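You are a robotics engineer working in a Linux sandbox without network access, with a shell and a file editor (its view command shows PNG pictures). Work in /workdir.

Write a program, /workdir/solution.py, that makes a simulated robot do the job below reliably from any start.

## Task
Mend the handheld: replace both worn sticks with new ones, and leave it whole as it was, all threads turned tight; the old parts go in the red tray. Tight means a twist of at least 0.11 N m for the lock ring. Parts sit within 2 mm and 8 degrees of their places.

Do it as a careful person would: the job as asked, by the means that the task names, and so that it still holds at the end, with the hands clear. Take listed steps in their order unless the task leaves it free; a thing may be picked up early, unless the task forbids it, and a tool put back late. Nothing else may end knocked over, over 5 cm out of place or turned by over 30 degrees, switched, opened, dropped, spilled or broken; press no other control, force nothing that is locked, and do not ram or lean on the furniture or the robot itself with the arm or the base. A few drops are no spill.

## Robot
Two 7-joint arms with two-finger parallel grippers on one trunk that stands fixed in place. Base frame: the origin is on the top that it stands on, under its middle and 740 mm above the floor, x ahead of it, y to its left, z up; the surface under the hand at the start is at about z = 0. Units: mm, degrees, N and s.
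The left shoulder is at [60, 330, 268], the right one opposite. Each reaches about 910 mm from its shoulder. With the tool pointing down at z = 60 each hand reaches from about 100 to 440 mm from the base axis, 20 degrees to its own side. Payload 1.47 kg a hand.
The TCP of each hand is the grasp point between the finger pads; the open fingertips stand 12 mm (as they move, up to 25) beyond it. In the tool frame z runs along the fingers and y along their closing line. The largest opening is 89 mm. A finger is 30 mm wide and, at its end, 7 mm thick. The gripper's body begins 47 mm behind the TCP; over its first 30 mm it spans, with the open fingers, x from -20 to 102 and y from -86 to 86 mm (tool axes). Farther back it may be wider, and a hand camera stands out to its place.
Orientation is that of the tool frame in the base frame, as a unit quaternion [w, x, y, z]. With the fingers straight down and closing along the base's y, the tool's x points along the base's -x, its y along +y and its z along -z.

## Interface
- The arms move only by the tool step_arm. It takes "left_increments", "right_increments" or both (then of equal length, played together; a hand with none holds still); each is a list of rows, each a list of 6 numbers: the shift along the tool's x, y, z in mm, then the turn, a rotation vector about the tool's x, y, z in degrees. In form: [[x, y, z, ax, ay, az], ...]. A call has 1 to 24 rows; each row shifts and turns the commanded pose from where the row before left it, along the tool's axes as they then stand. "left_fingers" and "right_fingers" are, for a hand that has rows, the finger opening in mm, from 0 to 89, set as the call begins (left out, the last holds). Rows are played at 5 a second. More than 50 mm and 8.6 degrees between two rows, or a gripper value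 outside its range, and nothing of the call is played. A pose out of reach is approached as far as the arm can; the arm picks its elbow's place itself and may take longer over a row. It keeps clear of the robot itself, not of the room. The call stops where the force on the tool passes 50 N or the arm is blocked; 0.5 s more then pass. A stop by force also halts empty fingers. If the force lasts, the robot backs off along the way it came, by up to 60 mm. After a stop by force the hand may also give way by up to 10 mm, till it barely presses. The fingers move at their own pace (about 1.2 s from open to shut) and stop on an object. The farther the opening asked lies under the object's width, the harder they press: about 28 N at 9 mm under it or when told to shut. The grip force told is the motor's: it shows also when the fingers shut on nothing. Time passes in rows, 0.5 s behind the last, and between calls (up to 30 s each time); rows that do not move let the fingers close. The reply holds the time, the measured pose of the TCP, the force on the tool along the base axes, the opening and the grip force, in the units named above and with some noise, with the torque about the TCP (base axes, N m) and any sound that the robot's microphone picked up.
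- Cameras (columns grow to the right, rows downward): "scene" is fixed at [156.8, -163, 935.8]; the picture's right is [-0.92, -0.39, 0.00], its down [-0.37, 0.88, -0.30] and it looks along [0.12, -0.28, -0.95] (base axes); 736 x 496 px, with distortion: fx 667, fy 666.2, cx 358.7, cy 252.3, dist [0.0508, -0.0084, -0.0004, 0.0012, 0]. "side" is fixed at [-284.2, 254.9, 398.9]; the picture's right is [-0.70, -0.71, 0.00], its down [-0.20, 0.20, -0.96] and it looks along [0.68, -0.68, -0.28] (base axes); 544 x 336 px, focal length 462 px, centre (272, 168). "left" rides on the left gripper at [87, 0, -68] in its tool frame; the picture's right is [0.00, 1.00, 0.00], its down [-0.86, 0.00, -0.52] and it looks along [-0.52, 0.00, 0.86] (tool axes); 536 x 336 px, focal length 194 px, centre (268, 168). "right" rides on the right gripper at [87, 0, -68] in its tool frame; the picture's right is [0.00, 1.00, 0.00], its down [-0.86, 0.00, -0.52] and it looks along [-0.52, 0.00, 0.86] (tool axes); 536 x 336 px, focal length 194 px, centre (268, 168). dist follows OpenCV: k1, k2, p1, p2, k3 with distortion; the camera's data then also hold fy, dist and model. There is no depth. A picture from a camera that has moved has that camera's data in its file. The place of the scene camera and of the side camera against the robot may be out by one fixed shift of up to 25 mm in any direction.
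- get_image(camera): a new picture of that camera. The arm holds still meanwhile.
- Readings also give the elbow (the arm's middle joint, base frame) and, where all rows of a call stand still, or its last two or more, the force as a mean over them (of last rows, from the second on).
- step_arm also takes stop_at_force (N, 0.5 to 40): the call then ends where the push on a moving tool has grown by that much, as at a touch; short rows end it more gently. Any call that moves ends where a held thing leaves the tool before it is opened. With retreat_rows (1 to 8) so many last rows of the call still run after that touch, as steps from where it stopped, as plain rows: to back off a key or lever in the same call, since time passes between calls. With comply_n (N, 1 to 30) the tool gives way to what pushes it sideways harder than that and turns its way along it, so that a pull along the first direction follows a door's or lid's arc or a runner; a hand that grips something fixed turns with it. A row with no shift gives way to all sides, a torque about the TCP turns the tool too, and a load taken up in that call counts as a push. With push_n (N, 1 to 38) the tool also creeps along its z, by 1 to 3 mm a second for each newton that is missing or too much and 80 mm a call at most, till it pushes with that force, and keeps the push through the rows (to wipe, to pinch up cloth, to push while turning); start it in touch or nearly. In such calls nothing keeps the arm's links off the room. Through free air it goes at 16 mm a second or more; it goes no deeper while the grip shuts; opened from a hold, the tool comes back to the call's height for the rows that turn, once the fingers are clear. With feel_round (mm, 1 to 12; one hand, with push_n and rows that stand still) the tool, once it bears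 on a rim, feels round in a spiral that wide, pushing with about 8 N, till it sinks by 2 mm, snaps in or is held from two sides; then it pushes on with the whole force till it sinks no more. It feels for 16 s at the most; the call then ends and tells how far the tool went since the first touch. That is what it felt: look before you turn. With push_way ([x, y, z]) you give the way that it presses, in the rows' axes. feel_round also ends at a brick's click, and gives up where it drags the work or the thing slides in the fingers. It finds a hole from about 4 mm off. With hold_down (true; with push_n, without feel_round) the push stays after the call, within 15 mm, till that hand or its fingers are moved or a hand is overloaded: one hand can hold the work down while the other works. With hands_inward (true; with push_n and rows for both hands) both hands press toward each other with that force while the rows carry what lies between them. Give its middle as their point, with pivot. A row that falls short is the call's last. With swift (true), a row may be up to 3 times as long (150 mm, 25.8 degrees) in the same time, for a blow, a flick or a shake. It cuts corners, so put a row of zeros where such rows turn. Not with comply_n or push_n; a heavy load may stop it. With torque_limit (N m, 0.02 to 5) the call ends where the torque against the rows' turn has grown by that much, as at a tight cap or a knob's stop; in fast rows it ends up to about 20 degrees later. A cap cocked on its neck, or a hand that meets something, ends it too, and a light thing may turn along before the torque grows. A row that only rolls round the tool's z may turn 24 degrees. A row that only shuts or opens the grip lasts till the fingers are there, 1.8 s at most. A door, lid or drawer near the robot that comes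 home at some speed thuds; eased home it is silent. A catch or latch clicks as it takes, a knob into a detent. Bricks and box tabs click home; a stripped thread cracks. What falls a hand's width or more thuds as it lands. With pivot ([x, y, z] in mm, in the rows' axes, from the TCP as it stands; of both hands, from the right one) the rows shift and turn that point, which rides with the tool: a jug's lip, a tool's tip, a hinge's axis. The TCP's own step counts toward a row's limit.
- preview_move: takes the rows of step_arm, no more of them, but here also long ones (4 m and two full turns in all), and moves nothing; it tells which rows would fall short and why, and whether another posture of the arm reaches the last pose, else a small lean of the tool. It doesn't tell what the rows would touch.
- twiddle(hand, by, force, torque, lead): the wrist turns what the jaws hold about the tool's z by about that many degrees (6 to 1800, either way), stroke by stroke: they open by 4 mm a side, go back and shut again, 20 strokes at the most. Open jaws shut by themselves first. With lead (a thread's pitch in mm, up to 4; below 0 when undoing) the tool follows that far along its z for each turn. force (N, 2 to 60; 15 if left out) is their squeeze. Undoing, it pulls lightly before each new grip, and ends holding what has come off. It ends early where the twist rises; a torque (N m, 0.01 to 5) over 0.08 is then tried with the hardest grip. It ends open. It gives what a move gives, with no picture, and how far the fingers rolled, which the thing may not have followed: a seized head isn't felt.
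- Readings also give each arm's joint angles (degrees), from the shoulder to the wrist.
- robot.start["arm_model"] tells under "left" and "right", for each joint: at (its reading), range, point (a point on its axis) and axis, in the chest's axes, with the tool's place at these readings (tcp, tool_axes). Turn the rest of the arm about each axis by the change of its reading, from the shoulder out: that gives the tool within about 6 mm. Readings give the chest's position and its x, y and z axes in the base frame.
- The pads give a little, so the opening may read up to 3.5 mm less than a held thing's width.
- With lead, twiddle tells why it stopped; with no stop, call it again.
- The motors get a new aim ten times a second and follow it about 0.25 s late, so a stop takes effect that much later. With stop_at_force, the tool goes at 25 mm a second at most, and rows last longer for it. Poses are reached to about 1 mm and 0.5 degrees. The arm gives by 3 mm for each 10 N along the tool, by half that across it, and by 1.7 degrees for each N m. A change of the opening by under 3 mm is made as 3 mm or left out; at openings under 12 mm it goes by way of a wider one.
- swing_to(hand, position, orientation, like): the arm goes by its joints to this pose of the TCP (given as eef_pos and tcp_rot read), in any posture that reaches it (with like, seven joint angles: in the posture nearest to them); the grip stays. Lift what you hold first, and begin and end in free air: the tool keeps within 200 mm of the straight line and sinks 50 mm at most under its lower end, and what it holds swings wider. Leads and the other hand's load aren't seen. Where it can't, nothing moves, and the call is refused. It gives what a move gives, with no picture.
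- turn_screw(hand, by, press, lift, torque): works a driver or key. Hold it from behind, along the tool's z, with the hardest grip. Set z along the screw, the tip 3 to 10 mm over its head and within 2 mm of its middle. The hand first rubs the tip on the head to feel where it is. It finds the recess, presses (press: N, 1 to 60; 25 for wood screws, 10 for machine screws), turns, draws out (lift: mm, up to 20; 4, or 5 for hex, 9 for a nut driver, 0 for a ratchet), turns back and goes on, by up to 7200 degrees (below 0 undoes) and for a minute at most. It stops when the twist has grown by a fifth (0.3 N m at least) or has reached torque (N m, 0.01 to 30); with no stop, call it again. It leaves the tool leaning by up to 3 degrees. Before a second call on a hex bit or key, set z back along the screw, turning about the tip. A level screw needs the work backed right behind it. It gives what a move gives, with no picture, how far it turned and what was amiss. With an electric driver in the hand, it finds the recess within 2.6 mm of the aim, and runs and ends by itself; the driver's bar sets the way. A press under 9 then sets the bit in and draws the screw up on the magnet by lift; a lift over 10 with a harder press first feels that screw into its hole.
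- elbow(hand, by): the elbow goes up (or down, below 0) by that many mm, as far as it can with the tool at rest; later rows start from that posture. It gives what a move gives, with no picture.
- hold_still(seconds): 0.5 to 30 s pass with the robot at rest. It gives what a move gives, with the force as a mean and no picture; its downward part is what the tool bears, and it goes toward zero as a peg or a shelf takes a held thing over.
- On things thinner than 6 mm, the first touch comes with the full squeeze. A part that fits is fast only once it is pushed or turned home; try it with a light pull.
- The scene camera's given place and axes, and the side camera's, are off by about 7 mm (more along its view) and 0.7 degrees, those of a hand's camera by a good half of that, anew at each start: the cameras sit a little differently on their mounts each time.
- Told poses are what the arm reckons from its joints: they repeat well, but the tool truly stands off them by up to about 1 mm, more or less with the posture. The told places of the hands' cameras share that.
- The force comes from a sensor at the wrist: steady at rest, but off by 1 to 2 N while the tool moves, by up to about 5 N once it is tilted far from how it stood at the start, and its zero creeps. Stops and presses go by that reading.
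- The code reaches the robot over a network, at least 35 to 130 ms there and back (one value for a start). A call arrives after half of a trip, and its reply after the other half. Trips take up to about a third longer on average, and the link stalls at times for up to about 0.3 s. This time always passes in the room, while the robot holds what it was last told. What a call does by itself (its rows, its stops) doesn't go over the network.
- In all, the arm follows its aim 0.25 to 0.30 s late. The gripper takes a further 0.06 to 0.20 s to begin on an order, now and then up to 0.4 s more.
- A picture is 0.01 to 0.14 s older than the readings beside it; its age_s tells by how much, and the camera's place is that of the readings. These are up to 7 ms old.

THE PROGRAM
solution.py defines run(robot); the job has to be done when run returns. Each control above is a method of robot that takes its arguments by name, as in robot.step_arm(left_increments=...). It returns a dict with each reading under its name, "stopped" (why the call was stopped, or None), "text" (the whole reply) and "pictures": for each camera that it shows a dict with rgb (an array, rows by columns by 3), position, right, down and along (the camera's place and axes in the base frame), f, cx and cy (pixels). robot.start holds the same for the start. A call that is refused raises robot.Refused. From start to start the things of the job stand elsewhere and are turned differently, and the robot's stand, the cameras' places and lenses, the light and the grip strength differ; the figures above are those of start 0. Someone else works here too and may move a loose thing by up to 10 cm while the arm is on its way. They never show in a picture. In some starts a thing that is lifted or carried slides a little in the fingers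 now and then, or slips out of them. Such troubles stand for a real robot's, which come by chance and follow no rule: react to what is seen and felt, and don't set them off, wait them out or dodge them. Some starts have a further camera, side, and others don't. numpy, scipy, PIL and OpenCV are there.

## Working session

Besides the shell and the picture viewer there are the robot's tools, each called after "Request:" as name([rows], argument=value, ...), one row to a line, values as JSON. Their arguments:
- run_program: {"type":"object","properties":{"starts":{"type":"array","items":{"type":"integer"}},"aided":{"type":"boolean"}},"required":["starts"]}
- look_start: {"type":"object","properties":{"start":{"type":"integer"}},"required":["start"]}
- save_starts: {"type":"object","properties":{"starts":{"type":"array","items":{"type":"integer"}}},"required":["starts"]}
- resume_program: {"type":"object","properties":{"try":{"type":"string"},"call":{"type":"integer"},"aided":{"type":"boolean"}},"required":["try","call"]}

Start 0 reads:
t: 0.0
left_eef_pos: [460.4, -49.6, 227.2]
left_tcp_rot: [0.0, -0.001, 1.0, 0.0]
left_ft_force: [0.0, 0.0, 0.0]
left_ft_torque: [0.0, 0.0, 0.0]
left_grip_width: 88.7
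left_grip_force: 0.1
left_joint angles: [41.8, 15.7, 1.9, 97.2, -0.6, 67.1, -136.1]
left_elbow: [156.1, 241.8, 536.0]
right_eef_pos: [271.1, -376.1, 345.6]
right_tcp_rot: [0.001, 0.0, 1.0, 0.0]
right_ft_force: [0.0, 0.0, 0.0]
right_ft_torque: [0.0, 0.0, 0.0]
right_grip_width: 88.7
right_grip_force: 0.0
right_joint angles: [-61.2, -60.4, 23.9, 136.1, 21.1, 101.2, 135.6]
right_elbow: [-33.0, -117.0, 455.1]
chest position: [0.0, -0.0, 268.0]
chest axes: [[1.0, 0.0004, 0.0], [-0.0004, 1.0, 0.0], [0.0, 0.0, 1.0]]
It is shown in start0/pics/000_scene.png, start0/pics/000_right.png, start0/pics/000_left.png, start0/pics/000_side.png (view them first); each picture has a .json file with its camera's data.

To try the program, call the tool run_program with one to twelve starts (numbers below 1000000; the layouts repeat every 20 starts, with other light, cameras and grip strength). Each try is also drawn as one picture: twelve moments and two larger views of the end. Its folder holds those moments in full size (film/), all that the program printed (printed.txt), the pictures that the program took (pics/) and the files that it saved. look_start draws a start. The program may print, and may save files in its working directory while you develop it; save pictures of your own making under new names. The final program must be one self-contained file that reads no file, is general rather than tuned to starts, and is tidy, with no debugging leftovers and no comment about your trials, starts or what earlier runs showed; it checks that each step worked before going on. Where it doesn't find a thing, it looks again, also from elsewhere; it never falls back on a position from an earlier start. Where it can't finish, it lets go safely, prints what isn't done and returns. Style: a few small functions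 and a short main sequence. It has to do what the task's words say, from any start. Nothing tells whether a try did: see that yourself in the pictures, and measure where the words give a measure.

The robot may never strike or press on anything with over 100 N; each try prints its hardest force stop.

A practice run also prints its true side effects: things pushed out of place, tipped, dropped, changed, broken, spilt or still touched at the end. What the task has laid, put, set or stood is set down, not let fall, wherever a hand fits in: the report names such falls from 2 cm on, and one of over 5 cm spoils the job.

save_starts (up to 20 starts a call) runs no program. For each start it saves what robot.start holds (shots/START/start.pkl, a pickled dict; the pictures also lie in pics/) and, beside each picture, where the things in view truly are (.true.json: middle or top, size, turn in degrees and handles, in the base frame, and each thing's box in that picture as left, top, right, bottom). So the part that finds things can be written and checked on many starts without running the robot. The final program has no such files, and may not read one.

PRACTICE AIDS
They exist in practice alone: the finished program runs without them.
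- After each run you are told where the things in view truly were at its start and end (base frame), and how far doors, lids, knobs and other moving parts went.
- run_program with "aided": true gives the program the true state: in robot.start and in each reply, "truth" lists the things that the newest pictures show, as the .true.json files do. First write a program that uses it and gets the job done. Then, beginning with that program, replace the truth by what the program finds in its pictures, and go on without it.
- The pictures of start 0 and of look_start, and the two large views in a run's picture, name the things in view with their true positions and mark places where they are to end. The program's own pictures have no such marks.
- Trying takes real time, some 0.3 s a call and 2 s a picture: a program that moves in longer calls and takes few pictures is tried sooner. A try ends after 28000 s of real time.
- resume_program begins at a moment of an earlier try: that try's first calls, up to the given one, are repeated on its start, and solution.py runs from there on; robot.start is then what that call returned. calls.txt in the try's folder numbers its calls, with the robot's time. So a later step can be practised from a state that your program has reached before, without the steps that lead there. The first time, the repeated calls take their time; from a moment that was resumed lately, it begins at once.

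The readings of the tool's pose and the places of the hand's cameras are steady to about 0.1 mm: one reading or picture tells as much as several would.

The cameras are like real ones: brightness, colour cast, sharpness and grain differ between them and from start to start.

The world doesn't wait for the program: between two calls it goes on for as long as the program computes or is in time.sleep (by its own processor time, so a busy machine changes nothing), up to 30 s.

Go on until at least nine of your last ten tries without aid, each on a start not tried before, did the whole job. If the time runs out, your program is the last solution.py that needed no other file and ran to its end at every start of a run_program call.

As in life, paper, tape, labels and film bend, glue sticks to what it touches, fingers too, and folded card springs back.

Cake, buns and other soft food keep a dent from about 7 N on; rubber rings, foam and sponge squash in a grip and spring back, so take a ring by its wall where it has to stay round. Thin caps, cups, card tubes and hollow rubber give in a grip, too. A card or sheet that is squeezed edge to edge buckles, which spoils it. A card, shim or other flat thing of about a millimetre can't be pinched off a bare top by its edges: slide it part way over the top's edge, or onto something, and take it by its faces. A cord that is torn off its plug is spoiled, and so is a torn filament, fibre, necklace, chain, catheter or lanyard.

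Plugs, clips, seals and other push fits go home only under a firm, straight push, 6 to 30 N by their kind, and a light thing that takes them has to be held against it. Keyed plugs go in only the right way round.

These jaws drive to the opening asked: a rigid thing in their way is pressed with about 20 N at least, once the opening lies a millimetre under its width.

```bash
cd /workdir; ls -laR . | head -60; for f in start0/pics/*.json; do echo $f; cat $f; echo; done; nproc; free -g; python3 -V; pip list 2>/dev/null
```

```text
.:
total 16
drwxr-xr-x  4 agent agent 4096 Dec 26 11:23 .
drwxr-xr-x 22 root  root  4096 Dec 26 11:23 ..
drwxr-xr-x  2 agent agent 4096 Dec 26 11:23 pics
drwxr-xr-x  3 agent agent 4096 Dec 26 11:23 start0

./pics:
total 8
drwxr-xr-x 2 agent agent 4096 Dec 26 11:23 .
drwxr-xr-x 4 agent agent 4096 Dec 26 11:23 ..

./start0:
total 12
drwxr-xr-x 3 agent agent 4096 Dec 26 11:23 .
drwxr-xr-x 4 agent agent 4096 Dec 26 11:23 ..
drwxr-xr-x 2 agent agent 4096 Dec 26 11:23 pics

./start0/pics:
total 1244
drwxr-xr-x 2 agent agent   4096 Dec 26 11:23 .
drwxr-xr-x 3 agent agent   4096 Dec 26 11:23 ..
-rw-r--r-- 1 agent agent    192 Jan  1  1970 000_left.json
-rw-r--r-- 1 agent agent 251920 Jan  1  1970 000_left.png
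-rw-r--r-- 1 agent agent    190 Jan  1  1970 000_right.json
-rw-r--r-- 1 agent agent 249678 Jan  1  1970 000_right.png
-rw-r--r-- 1 agent agent    274 Jan  1  1970 000_scene.json
-rw-r--r-- 1 agent agent 488300 Jan  1  1970 000_scene.png
-rw-r--r-- 1 agent agent    197 Jan  1  1970 000_side.json
-rw-r--r-- 1 agent agent 253260 Jan  1  1970 000_side.png
start0/pics/000_left.json
{"position": [374.3, -50.7, 294.0], "right": [0.0003, 1.0, 0.0008], "down": [0.8558, -0.0007, 0.5172], "along": [0.5172, 0.0005, -0.8558], "f": 193.9, "cx": 268.0, "cy": 168.0, "age_s": 0.025}
start0/pics/000_right.json
{"position": [184.3, -376.0, 413.1], "right": [0.0019, 1.0, 0.0011], "down": [0.8553, -0.0022, 0.5181], "along": [0.5181, 0.0, -0.8553], "f": 193.9, "cx": 268.0, "cy": 168.0, "age_s": 0.029}
start0/pics/000_scene.json
{"position": [156.8, -163.0, 935.8], "right": [-0.9228, -0.3852, 0.0], "down": [-0.3676, 0.8806, -0.299], "along": [0.1152, -0.2759, -0.9542], "f": 667.0, "cx": 358.7, "cy": 252.3, "fy": 666.2, "dist": [0.0508, -0.0084, -0.0004, 0.0012, 0], "model": "radial", "age_s": 0.02}
start0/pics/000_side.json
{"position": [-284.2, 254.9, 398.9], "right": [-0.7045, -0.7097, 0.0], "down": [-0.1979, 0.1964, -0.9603], "along": [0.6816, -0.6765, -0.2788], "f": 461.6, "cx": 272.0, "cy": 168.0, "age_s": 0.034}
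2
               total        used        free      shared  buff/cache   available
Mem:               3           0           3           0           0           3
Swap:              0           0           0
Python 3.13.15
```

View /workdir/start0/pics/000_scene.png

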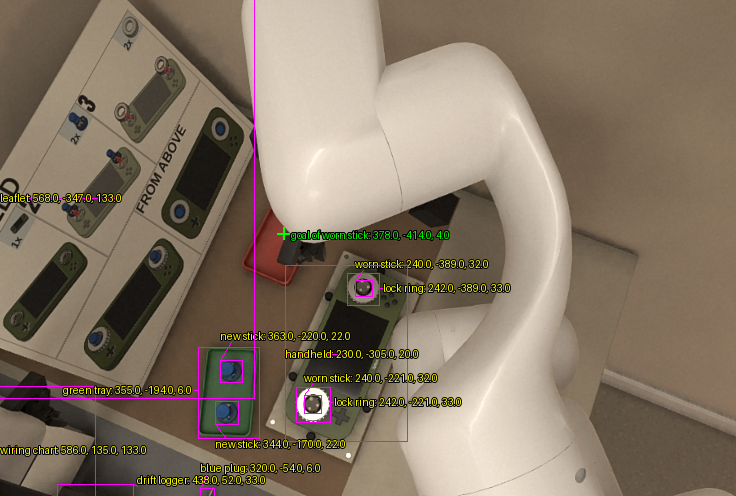

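View /workdir/start0/pics/000_right.png

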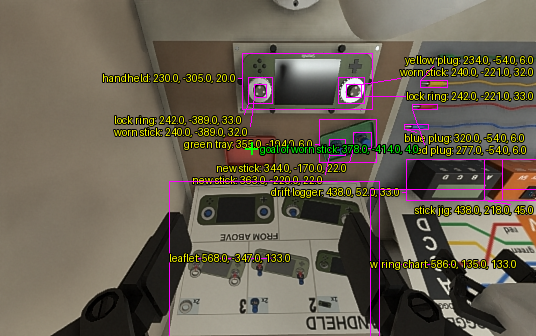

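View /workdir/start0/pics/000_left.png

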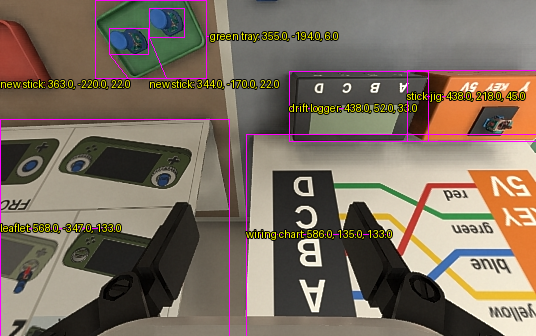

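View /workdir/start0/pics/000_side.png

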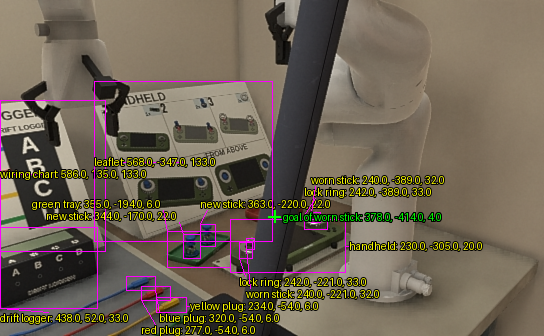

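Request:
save_starts(starts=[0,1,2,3,4,5,6,7,8,9,10,11,12,13,14,15,16,17,18,19])

```text
shots/0: start.pkl, pics/000_scene.true.json, pics/000_right.true.json, pics/000_left.true.json, pics/000_side.true.json
shots/1: start.pkl, pics/000_scene.true.json, pics/000_right.true.json, pics/000_left.true.json, pics/000_side.true.json
shots/2: start.pkl, pics/000_scene.true.json, pics/000_right.true.json, pics/000_left.true.json, pics/000_side.true.json
shots/3: start.pkl, pics/000_scene.true.json, pics/000_right.true.json, pics/000_left.true.json, pics/000_side.true.json
shots/4: start.pkl, pics/000_scene.true.json, pics/000_right.true.json, pics/000_left.true.json, pics/000_side.true.json
shots/5: start.pkl, pics/000_scene.true.json, pics/000_right.true.json, pics/000_left.true.json, pics/000_side.true.json
shots/6: start.pkl, pics/000_scene.true.json, pics/000_right.true.json, pics/000_left.true.json, pics/000_side.true.json
shots/7: start.pkl, pics/000_scene.true.json, pics/000_right.true.json, pics/000_left.true.json, pics/000_side.true.json
shots/8: start.pkl, pics/000_scene.true.json, pics/000_right.true.json, pics/000_left.true.json, pics/000_side.true.json
shots/9: start.pkl, pics/000_scene.true.json, pics/000_right.true.json, pics/000_left.true.json, pics/000_side.true.json
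shots/10: start.pkl, pics/000_scene.true.json, pics/000_right.true.json, pics/000_left.true.json, pics/000_side.true.json
shots/11: start.pkl, pics/000_scene.true.json, pics/000_right.true.json, pics/000_left.true.json, pics/000_side.true.json
shots/12: start.pkl, pics/000_scene.true.json, pics/000_right.true.json, pics/000_left.true.json, pics/000_side.true.json
shots/13: start.pkl, pics/000_scene.true.json, pics/000_right.true.json, pics/000_left.true.json, pics/000_side.true.json
shots/14: start.pkl, pics/000_scene.true.json, pics/000_right.true.json, pics/000_left.true.json, pics/000_side.true.json
shots/15: start.pkl, pics/000_scene.true.json, pics/000_right.true.json, pics/000_left.true.json, pics/000_side.true.json
shots/16: start.pkl, pics/000_scene.true.json, pics/000_right.true.json, pics/000_left.true.json, pics/000_side.true.json
shots/17: start.pkl, pics/000_scene.true.json, pics/000_right.true.json, pics/000_left.true.json, pics/000_side.true.json
shots/18: start.pkl, pics/000_scene.true.json, pics/000_right.true.json, pics/000_left.true.json, pics/000_side.true.json
shots/19: start.pkl, pics/000_scene.true.json, pics/000_right.true.json, pics/000_left.true.json, pics/000_side.true.json
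```

```bash
cd /workdir; ls shots/0 shots/0/pics; cat shots/0/pics/000_right.true.json; echo; python3 -c "
import pickle,numpy as np
d=pickle.load(open('shots/0/start.pkl','rb'))
for k,v in d.items():
    if k=='pictures':
        for c,p in v.items(): print(c,{a:(b if a!='rgb' else b.shape) for a,b in p.items()})
    else: print(k,repr(v))
"
```

```text
shots/0:
pics
start.pkl

shots/0/pics:
000_left.json
000_left.png
000_left.true.json
000_right.json
000_right.png
000_right.true.json
000_scene.json
000_scene.png
000_scene.true.json
000_side.json
000_side.png
000_side.true.json
{"time_s": 0.0, "things": [{"name": "new stick", "centre": [344.0, -170.0, 22.0], "size": [29.0, 25.0, 36.0], "yaw": -70.0, "tilt": 0, "foot_top_z": [4.0, 41.0], "box": [353, 132, 371, 148]}, {"name": "new stick", "centre": [363.0, -220.0, 22.0], "size": [29.0, 25.0, 36.0], "yaw": -70.0, "tilt": 0, "foot_top_z": [4.0, 41.0], "box": [329, 139, 345, 155]}, {"name": "lock ring", "centre": [242.0, -221.0, 33.0], "size": [44.0, 44.0, 11.0], "yaw": -90.0, "tilt": 0, "foot_top_z": [27.0, 38.0], "box": [338, 77, 364, 103]}, {"name": "lock ring", "centre": [242.0, -389.0, 33.0], "size": [44.0, 44.0, 11.0], "yaw": -90.0, "tilt": 0, "foot_top_z": [27.0, 38.0], "box": [248, 77, 272, 103]}, {"name": "worn stick", "centre": [240.0, -221.0, 32.0], "size": [29.0, 25.0, 36.0], "yaw": -90.0, "tilt": 0, "foot_top_z": [14.0, 51.0], "box": [346, 84, 361, 97]}, {"name": "worn stick", "centre": [240.0, -389.0, 32.0], "size": [29.0, 25.0, 36.0], "yaw": -90.0, "tilt": 0, "foot_top_z": [14.0, 51.0], "box": [254, 84, 266, 97]}, {"name": "red tray", "top": [378.0, -414.0, 4.0], "size": [110.0, 68.0], "yaw": -91.0}, {"name": "drift logger", "centre": [438.0, 52.0, 33.0], "size": [144.0, 76.0, 66.0], "yaw": -90.0, "tilt": 0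, "foot_top_z": [0.0, 66.0], "box": [406, 159, 502, 200]}, {"name": "blue plug", "centre": [320.0, -54.0, 6.0], "size": [12.0, 12.0, 49.0], "yaw": -180.0, "tilt": 90, "foot_top_z": [-1.0, 13.0], "box": [404, 124, 428, 129]}, {"name": "wiring chart", "centre": [586.0, 135.0, 133.0], "size": [420.0, 193.0, 265.0], "yaw": -90.0, "tilt": 0, "foot_top_z": [0.0, 265.0], "box": [370, 189, 536, 336]}, {"name": "green tray", "centre": [355.0, -194.0, 6.0], "size": [116.0, 70.0, 12.0], "yaw": -70.0, "tilt": 0, "foot_top_z": [0.0, 12.0], "box": [319, 119, 376, 162]}, {"name": "red plug", "centre": [277.0, -54.0, 6.0], "size": [12.0, 12.0, 49.0], "yaw": -180.0, "tilt": 90, "foot_top_z": [-1.0, 13.0], "box": [412, 104, 437, 109]}, {"name": "yellow plug", "centre": [234.0, -54.0, 6.0], "size": [12.0, 12.0, 49.0], "yaw": -180.0, "tilt": 90, "foot_top_z": [-1.0, 13.0], "box": [420, 80, 447, 87]}, {"name": "stick jig", "centre": [438.0, 218.0, 45.0], "size": [144.0, 76.0, 89.0], "yaw": -90.0, "tilt": 0, "foot_top_z": [0.0, 89.0], "box": [484, 159, 536, 200]}, {"name": "handheld", "centre": [230.0, -305.0, 20.0], "size": [230.0, 94.0, 24.0], "yaw": -90.0, "tilt": 0, "foot_top_z": [8.0, 32.0], "box": [242, 53, 372, 109]}, {"name": "leaflet", "centre": [568.0, -347.0, 133.0], "size": [420.0, 193.0, 265.0], "yaw": -88.0, "tilt": 0, "foot_top_z": [0.0, 265.0], "box": [169, 181, 379, 336]}]}
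stopped None
text 't: 0.0\nleft_eef_pos: [460.4, -49.6, 227.2]\nleft_tcp_rot: [0.0, -0.001, 1.0, 0.0]\nleft_ft_force: [0.0, 0.0, 0.0]\nleft_ft_torque: [0.0, 0.0, 0.0]\nleft_grip_width: 88.7\nleft_grip_force: 0.1\nleft_joint angles: [41.8, 15.7, 1.9, 97.2, -0.6, 67.1, -136.1]\nleft_elbow: [156.1, 241.8, 536.0]\nright_eef_pos: [271.1, -376.1, 345.6]\nright_tcp_rot: [0.001, 0.0, 1.0, 0.0]\nright_ft_force: [0.0, 0.0, 0.0]\nright_ft_torque: [0.0, 0.0, 0.0]\nright_grip_width: 88.7\nright_grip_force: 0.0\nright_joint angles: [-61.2, -60.4, 23.9, 136.1, 21.1, 101.2, 135.6]\nright_elbow: [-33.0, -117.0, 455.1]\nchest position: [0.0, -0.0, 268.0]\nchest axes: [[1.0, 0.0004, 0.0], [-0.0004, 1.0, 0.0], [0.0, 0.0, 1.0]]'
t 0.0
left_eef_pos [460.4, -49.6, 227.2]
left_tcp_rot [0.0, -0.001, 1.0, 0.0]
left_ft_force [0.0, 0.0, 0.0]
left_ft_torque [0.0, 0.0, 0.0]
left_grip_width 88.7
left_grip_force 0.1
left_joint angles [41.8, 15.7, 1.9, 97.2, -0.6, 67.1, -136.1]
left_elbow [156.1, 241.8, 536.0]
right_eef_pos [271.1, -376.1, 345.6]
right_tcp_rot [0.001, 0.0, 1.0, 0.0]
right_ft_force [0.0, 0.0, 0.0]
right_ft_torque [0.0, 0.0, 0.0]
right_grip_width 88.7
right_grip_force 0.0
right_joint angles [-61.2, -60.4, 23.9, 136.1, 21.1, 101.2, 135.6]
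right_elbow [-33.0, -117.0, 455.1]
chest position [0.0, -0.0, 268.0]
chest axes [[1.0, 0.0004, 0.0], [-0.0004, 1.0, 0.0], [0.0, 0.0, 1.0]]
scene {'position': array([ 156.8, -163. ,  935.8]), 'right': array([-0.9228, -0.3852,  0.    ]), 'down': array([-0.3676,  0.8806, -0.299 ]), 'along': array([ 0.1152, -0.2759, -0.9542]), 'f': 667.0, 'cx': 358.7, 'cy': 252.3, 'fy': 666.2, 'dist': array([ 0.0508, -0.0084, -0.0004,  0.0012,  0.    ]), 'model': 'radial', 'age_s': 0.02, 'rgb': (496, 736, 3)}
right {'position': array([ 184.3, -376. ,  413.1]), 'right': array([0.0019, 1.    , 0.0011]), 'down': array([ 0.8553, -0.0022,  0.5181]), 'along': array([ 0.5181,  0.    , -0.8553]), 'f': 193.9, 'cx': 268.0, 'cy': 168.0, 'age_s': 0.029, 'rgb': (336, 536, 3)}
left {'position': array([374.3, -50.7, 294. ]), 'right': array([3.e-04, 1.e+00, 8.e-04]), 'down': array([ 8.558e-01, -7.000e-04,  5.172e-01]), 'along': array([ 5.172e-01,  5.000e-04, -8.558e-01]), 'f': 193.9, 'cx': 268.0, 'cy': 168.0, 'age_s': 0.025, 'rgb': (336, 536, 3)}
side {'position': array([-284.2,  254.9,  398.9]), 'right': array([-0.7045, -0.7097,  0.    ]), 'down': array([-0.1979,  0.1964, -0.9603]), 'along': array([ 0.6816, -0.6765, -0.2788]), 'f': 461.6, 'cx': 272.0, 'cy': 168.0, 'age_s': 0.034, 'rgb': (336, 544, 3)}
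arm_model {'left': {'at': [41.82, 15.72, 1.9, 97.2, -0.57, 67.08, -136.09], 'range': [[-175.0, 175.0], [-116.0, 118.0], [-175.0, 175.0], [-3.0, 181.0], [-175.0, 175.0], [-95.0, 178.0], [-175.0, 175.0]], 'point': [[60.0, 330.0, 0.0], [60.0, 330.0, 0.0], [119.1, 277.1, 282.1], [155.6, 242.1, 267.9], [405.4, 3.1, 206.0], [405.4, 3.1, 206.0], [460.2, -49.5, 109.0]], 'axis': [[0.0, 0.0, -1.0], [0.6667, 0.7453, 0.0], [-0.2019, 0.1806, -0.9626], [0.6902, 0.7236, -0.009], [-0.6642, 0.6383, 0.3892], [0.693, 0.721, 0.0001], [-0.0003, 0.0002, 1.0]], 'slides': [False, False, False, False, False, False, False], 'tcp': [460.3, -49.6, -40.8], 'tool_axes': [[-1.0, -0.0007, -0.0003], [-0.0007, 1.0, -0.0002], [0.0003, -0.0002, -1.0]]}, 'right': {'at': [-61.2, -60.39, 23.94, 136.06, 21.15, 101.25, 135.56], 'range': [[-175.0, 175.0], [-116.0, 118.0], [-175.0, 175.0], [-3.0, 181.0], [-175.0, 175.0], [-95.0, 178.0], [-175.0, 175.0]], 'point': [[60.0, -330.0, 0.0], [60.0, -330.0, 0.0], [-62.7, -106.8, 144.8], [-32.6, -117.3, 186.5], [216.3, -323.0, 324.4], [216.3, -323.0, 324.4], [270.7, -376.2, 227.5]], 'axis': [[0.0, 0.0, 1.0], [0.8763, 0.4818, 0.0], [-0.4189, 0.7618, 0.4941], [0.7043, 0.616, -0.3528], [0.6993, -0.6875, 0.1956], [0.7009, 0.7133, 0.0011], [0.0012, 0.0004, -1.0]], 'slides': [False, False, False, False, False, False, False], 'tcp': [270.8, -376.1, 77.7], 'tool_axes': [[-1.0, 0.001, -0.0012], [0.001, 1.0, 0.0004], [0.0012, 0.0004, -1.0]]}}
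```

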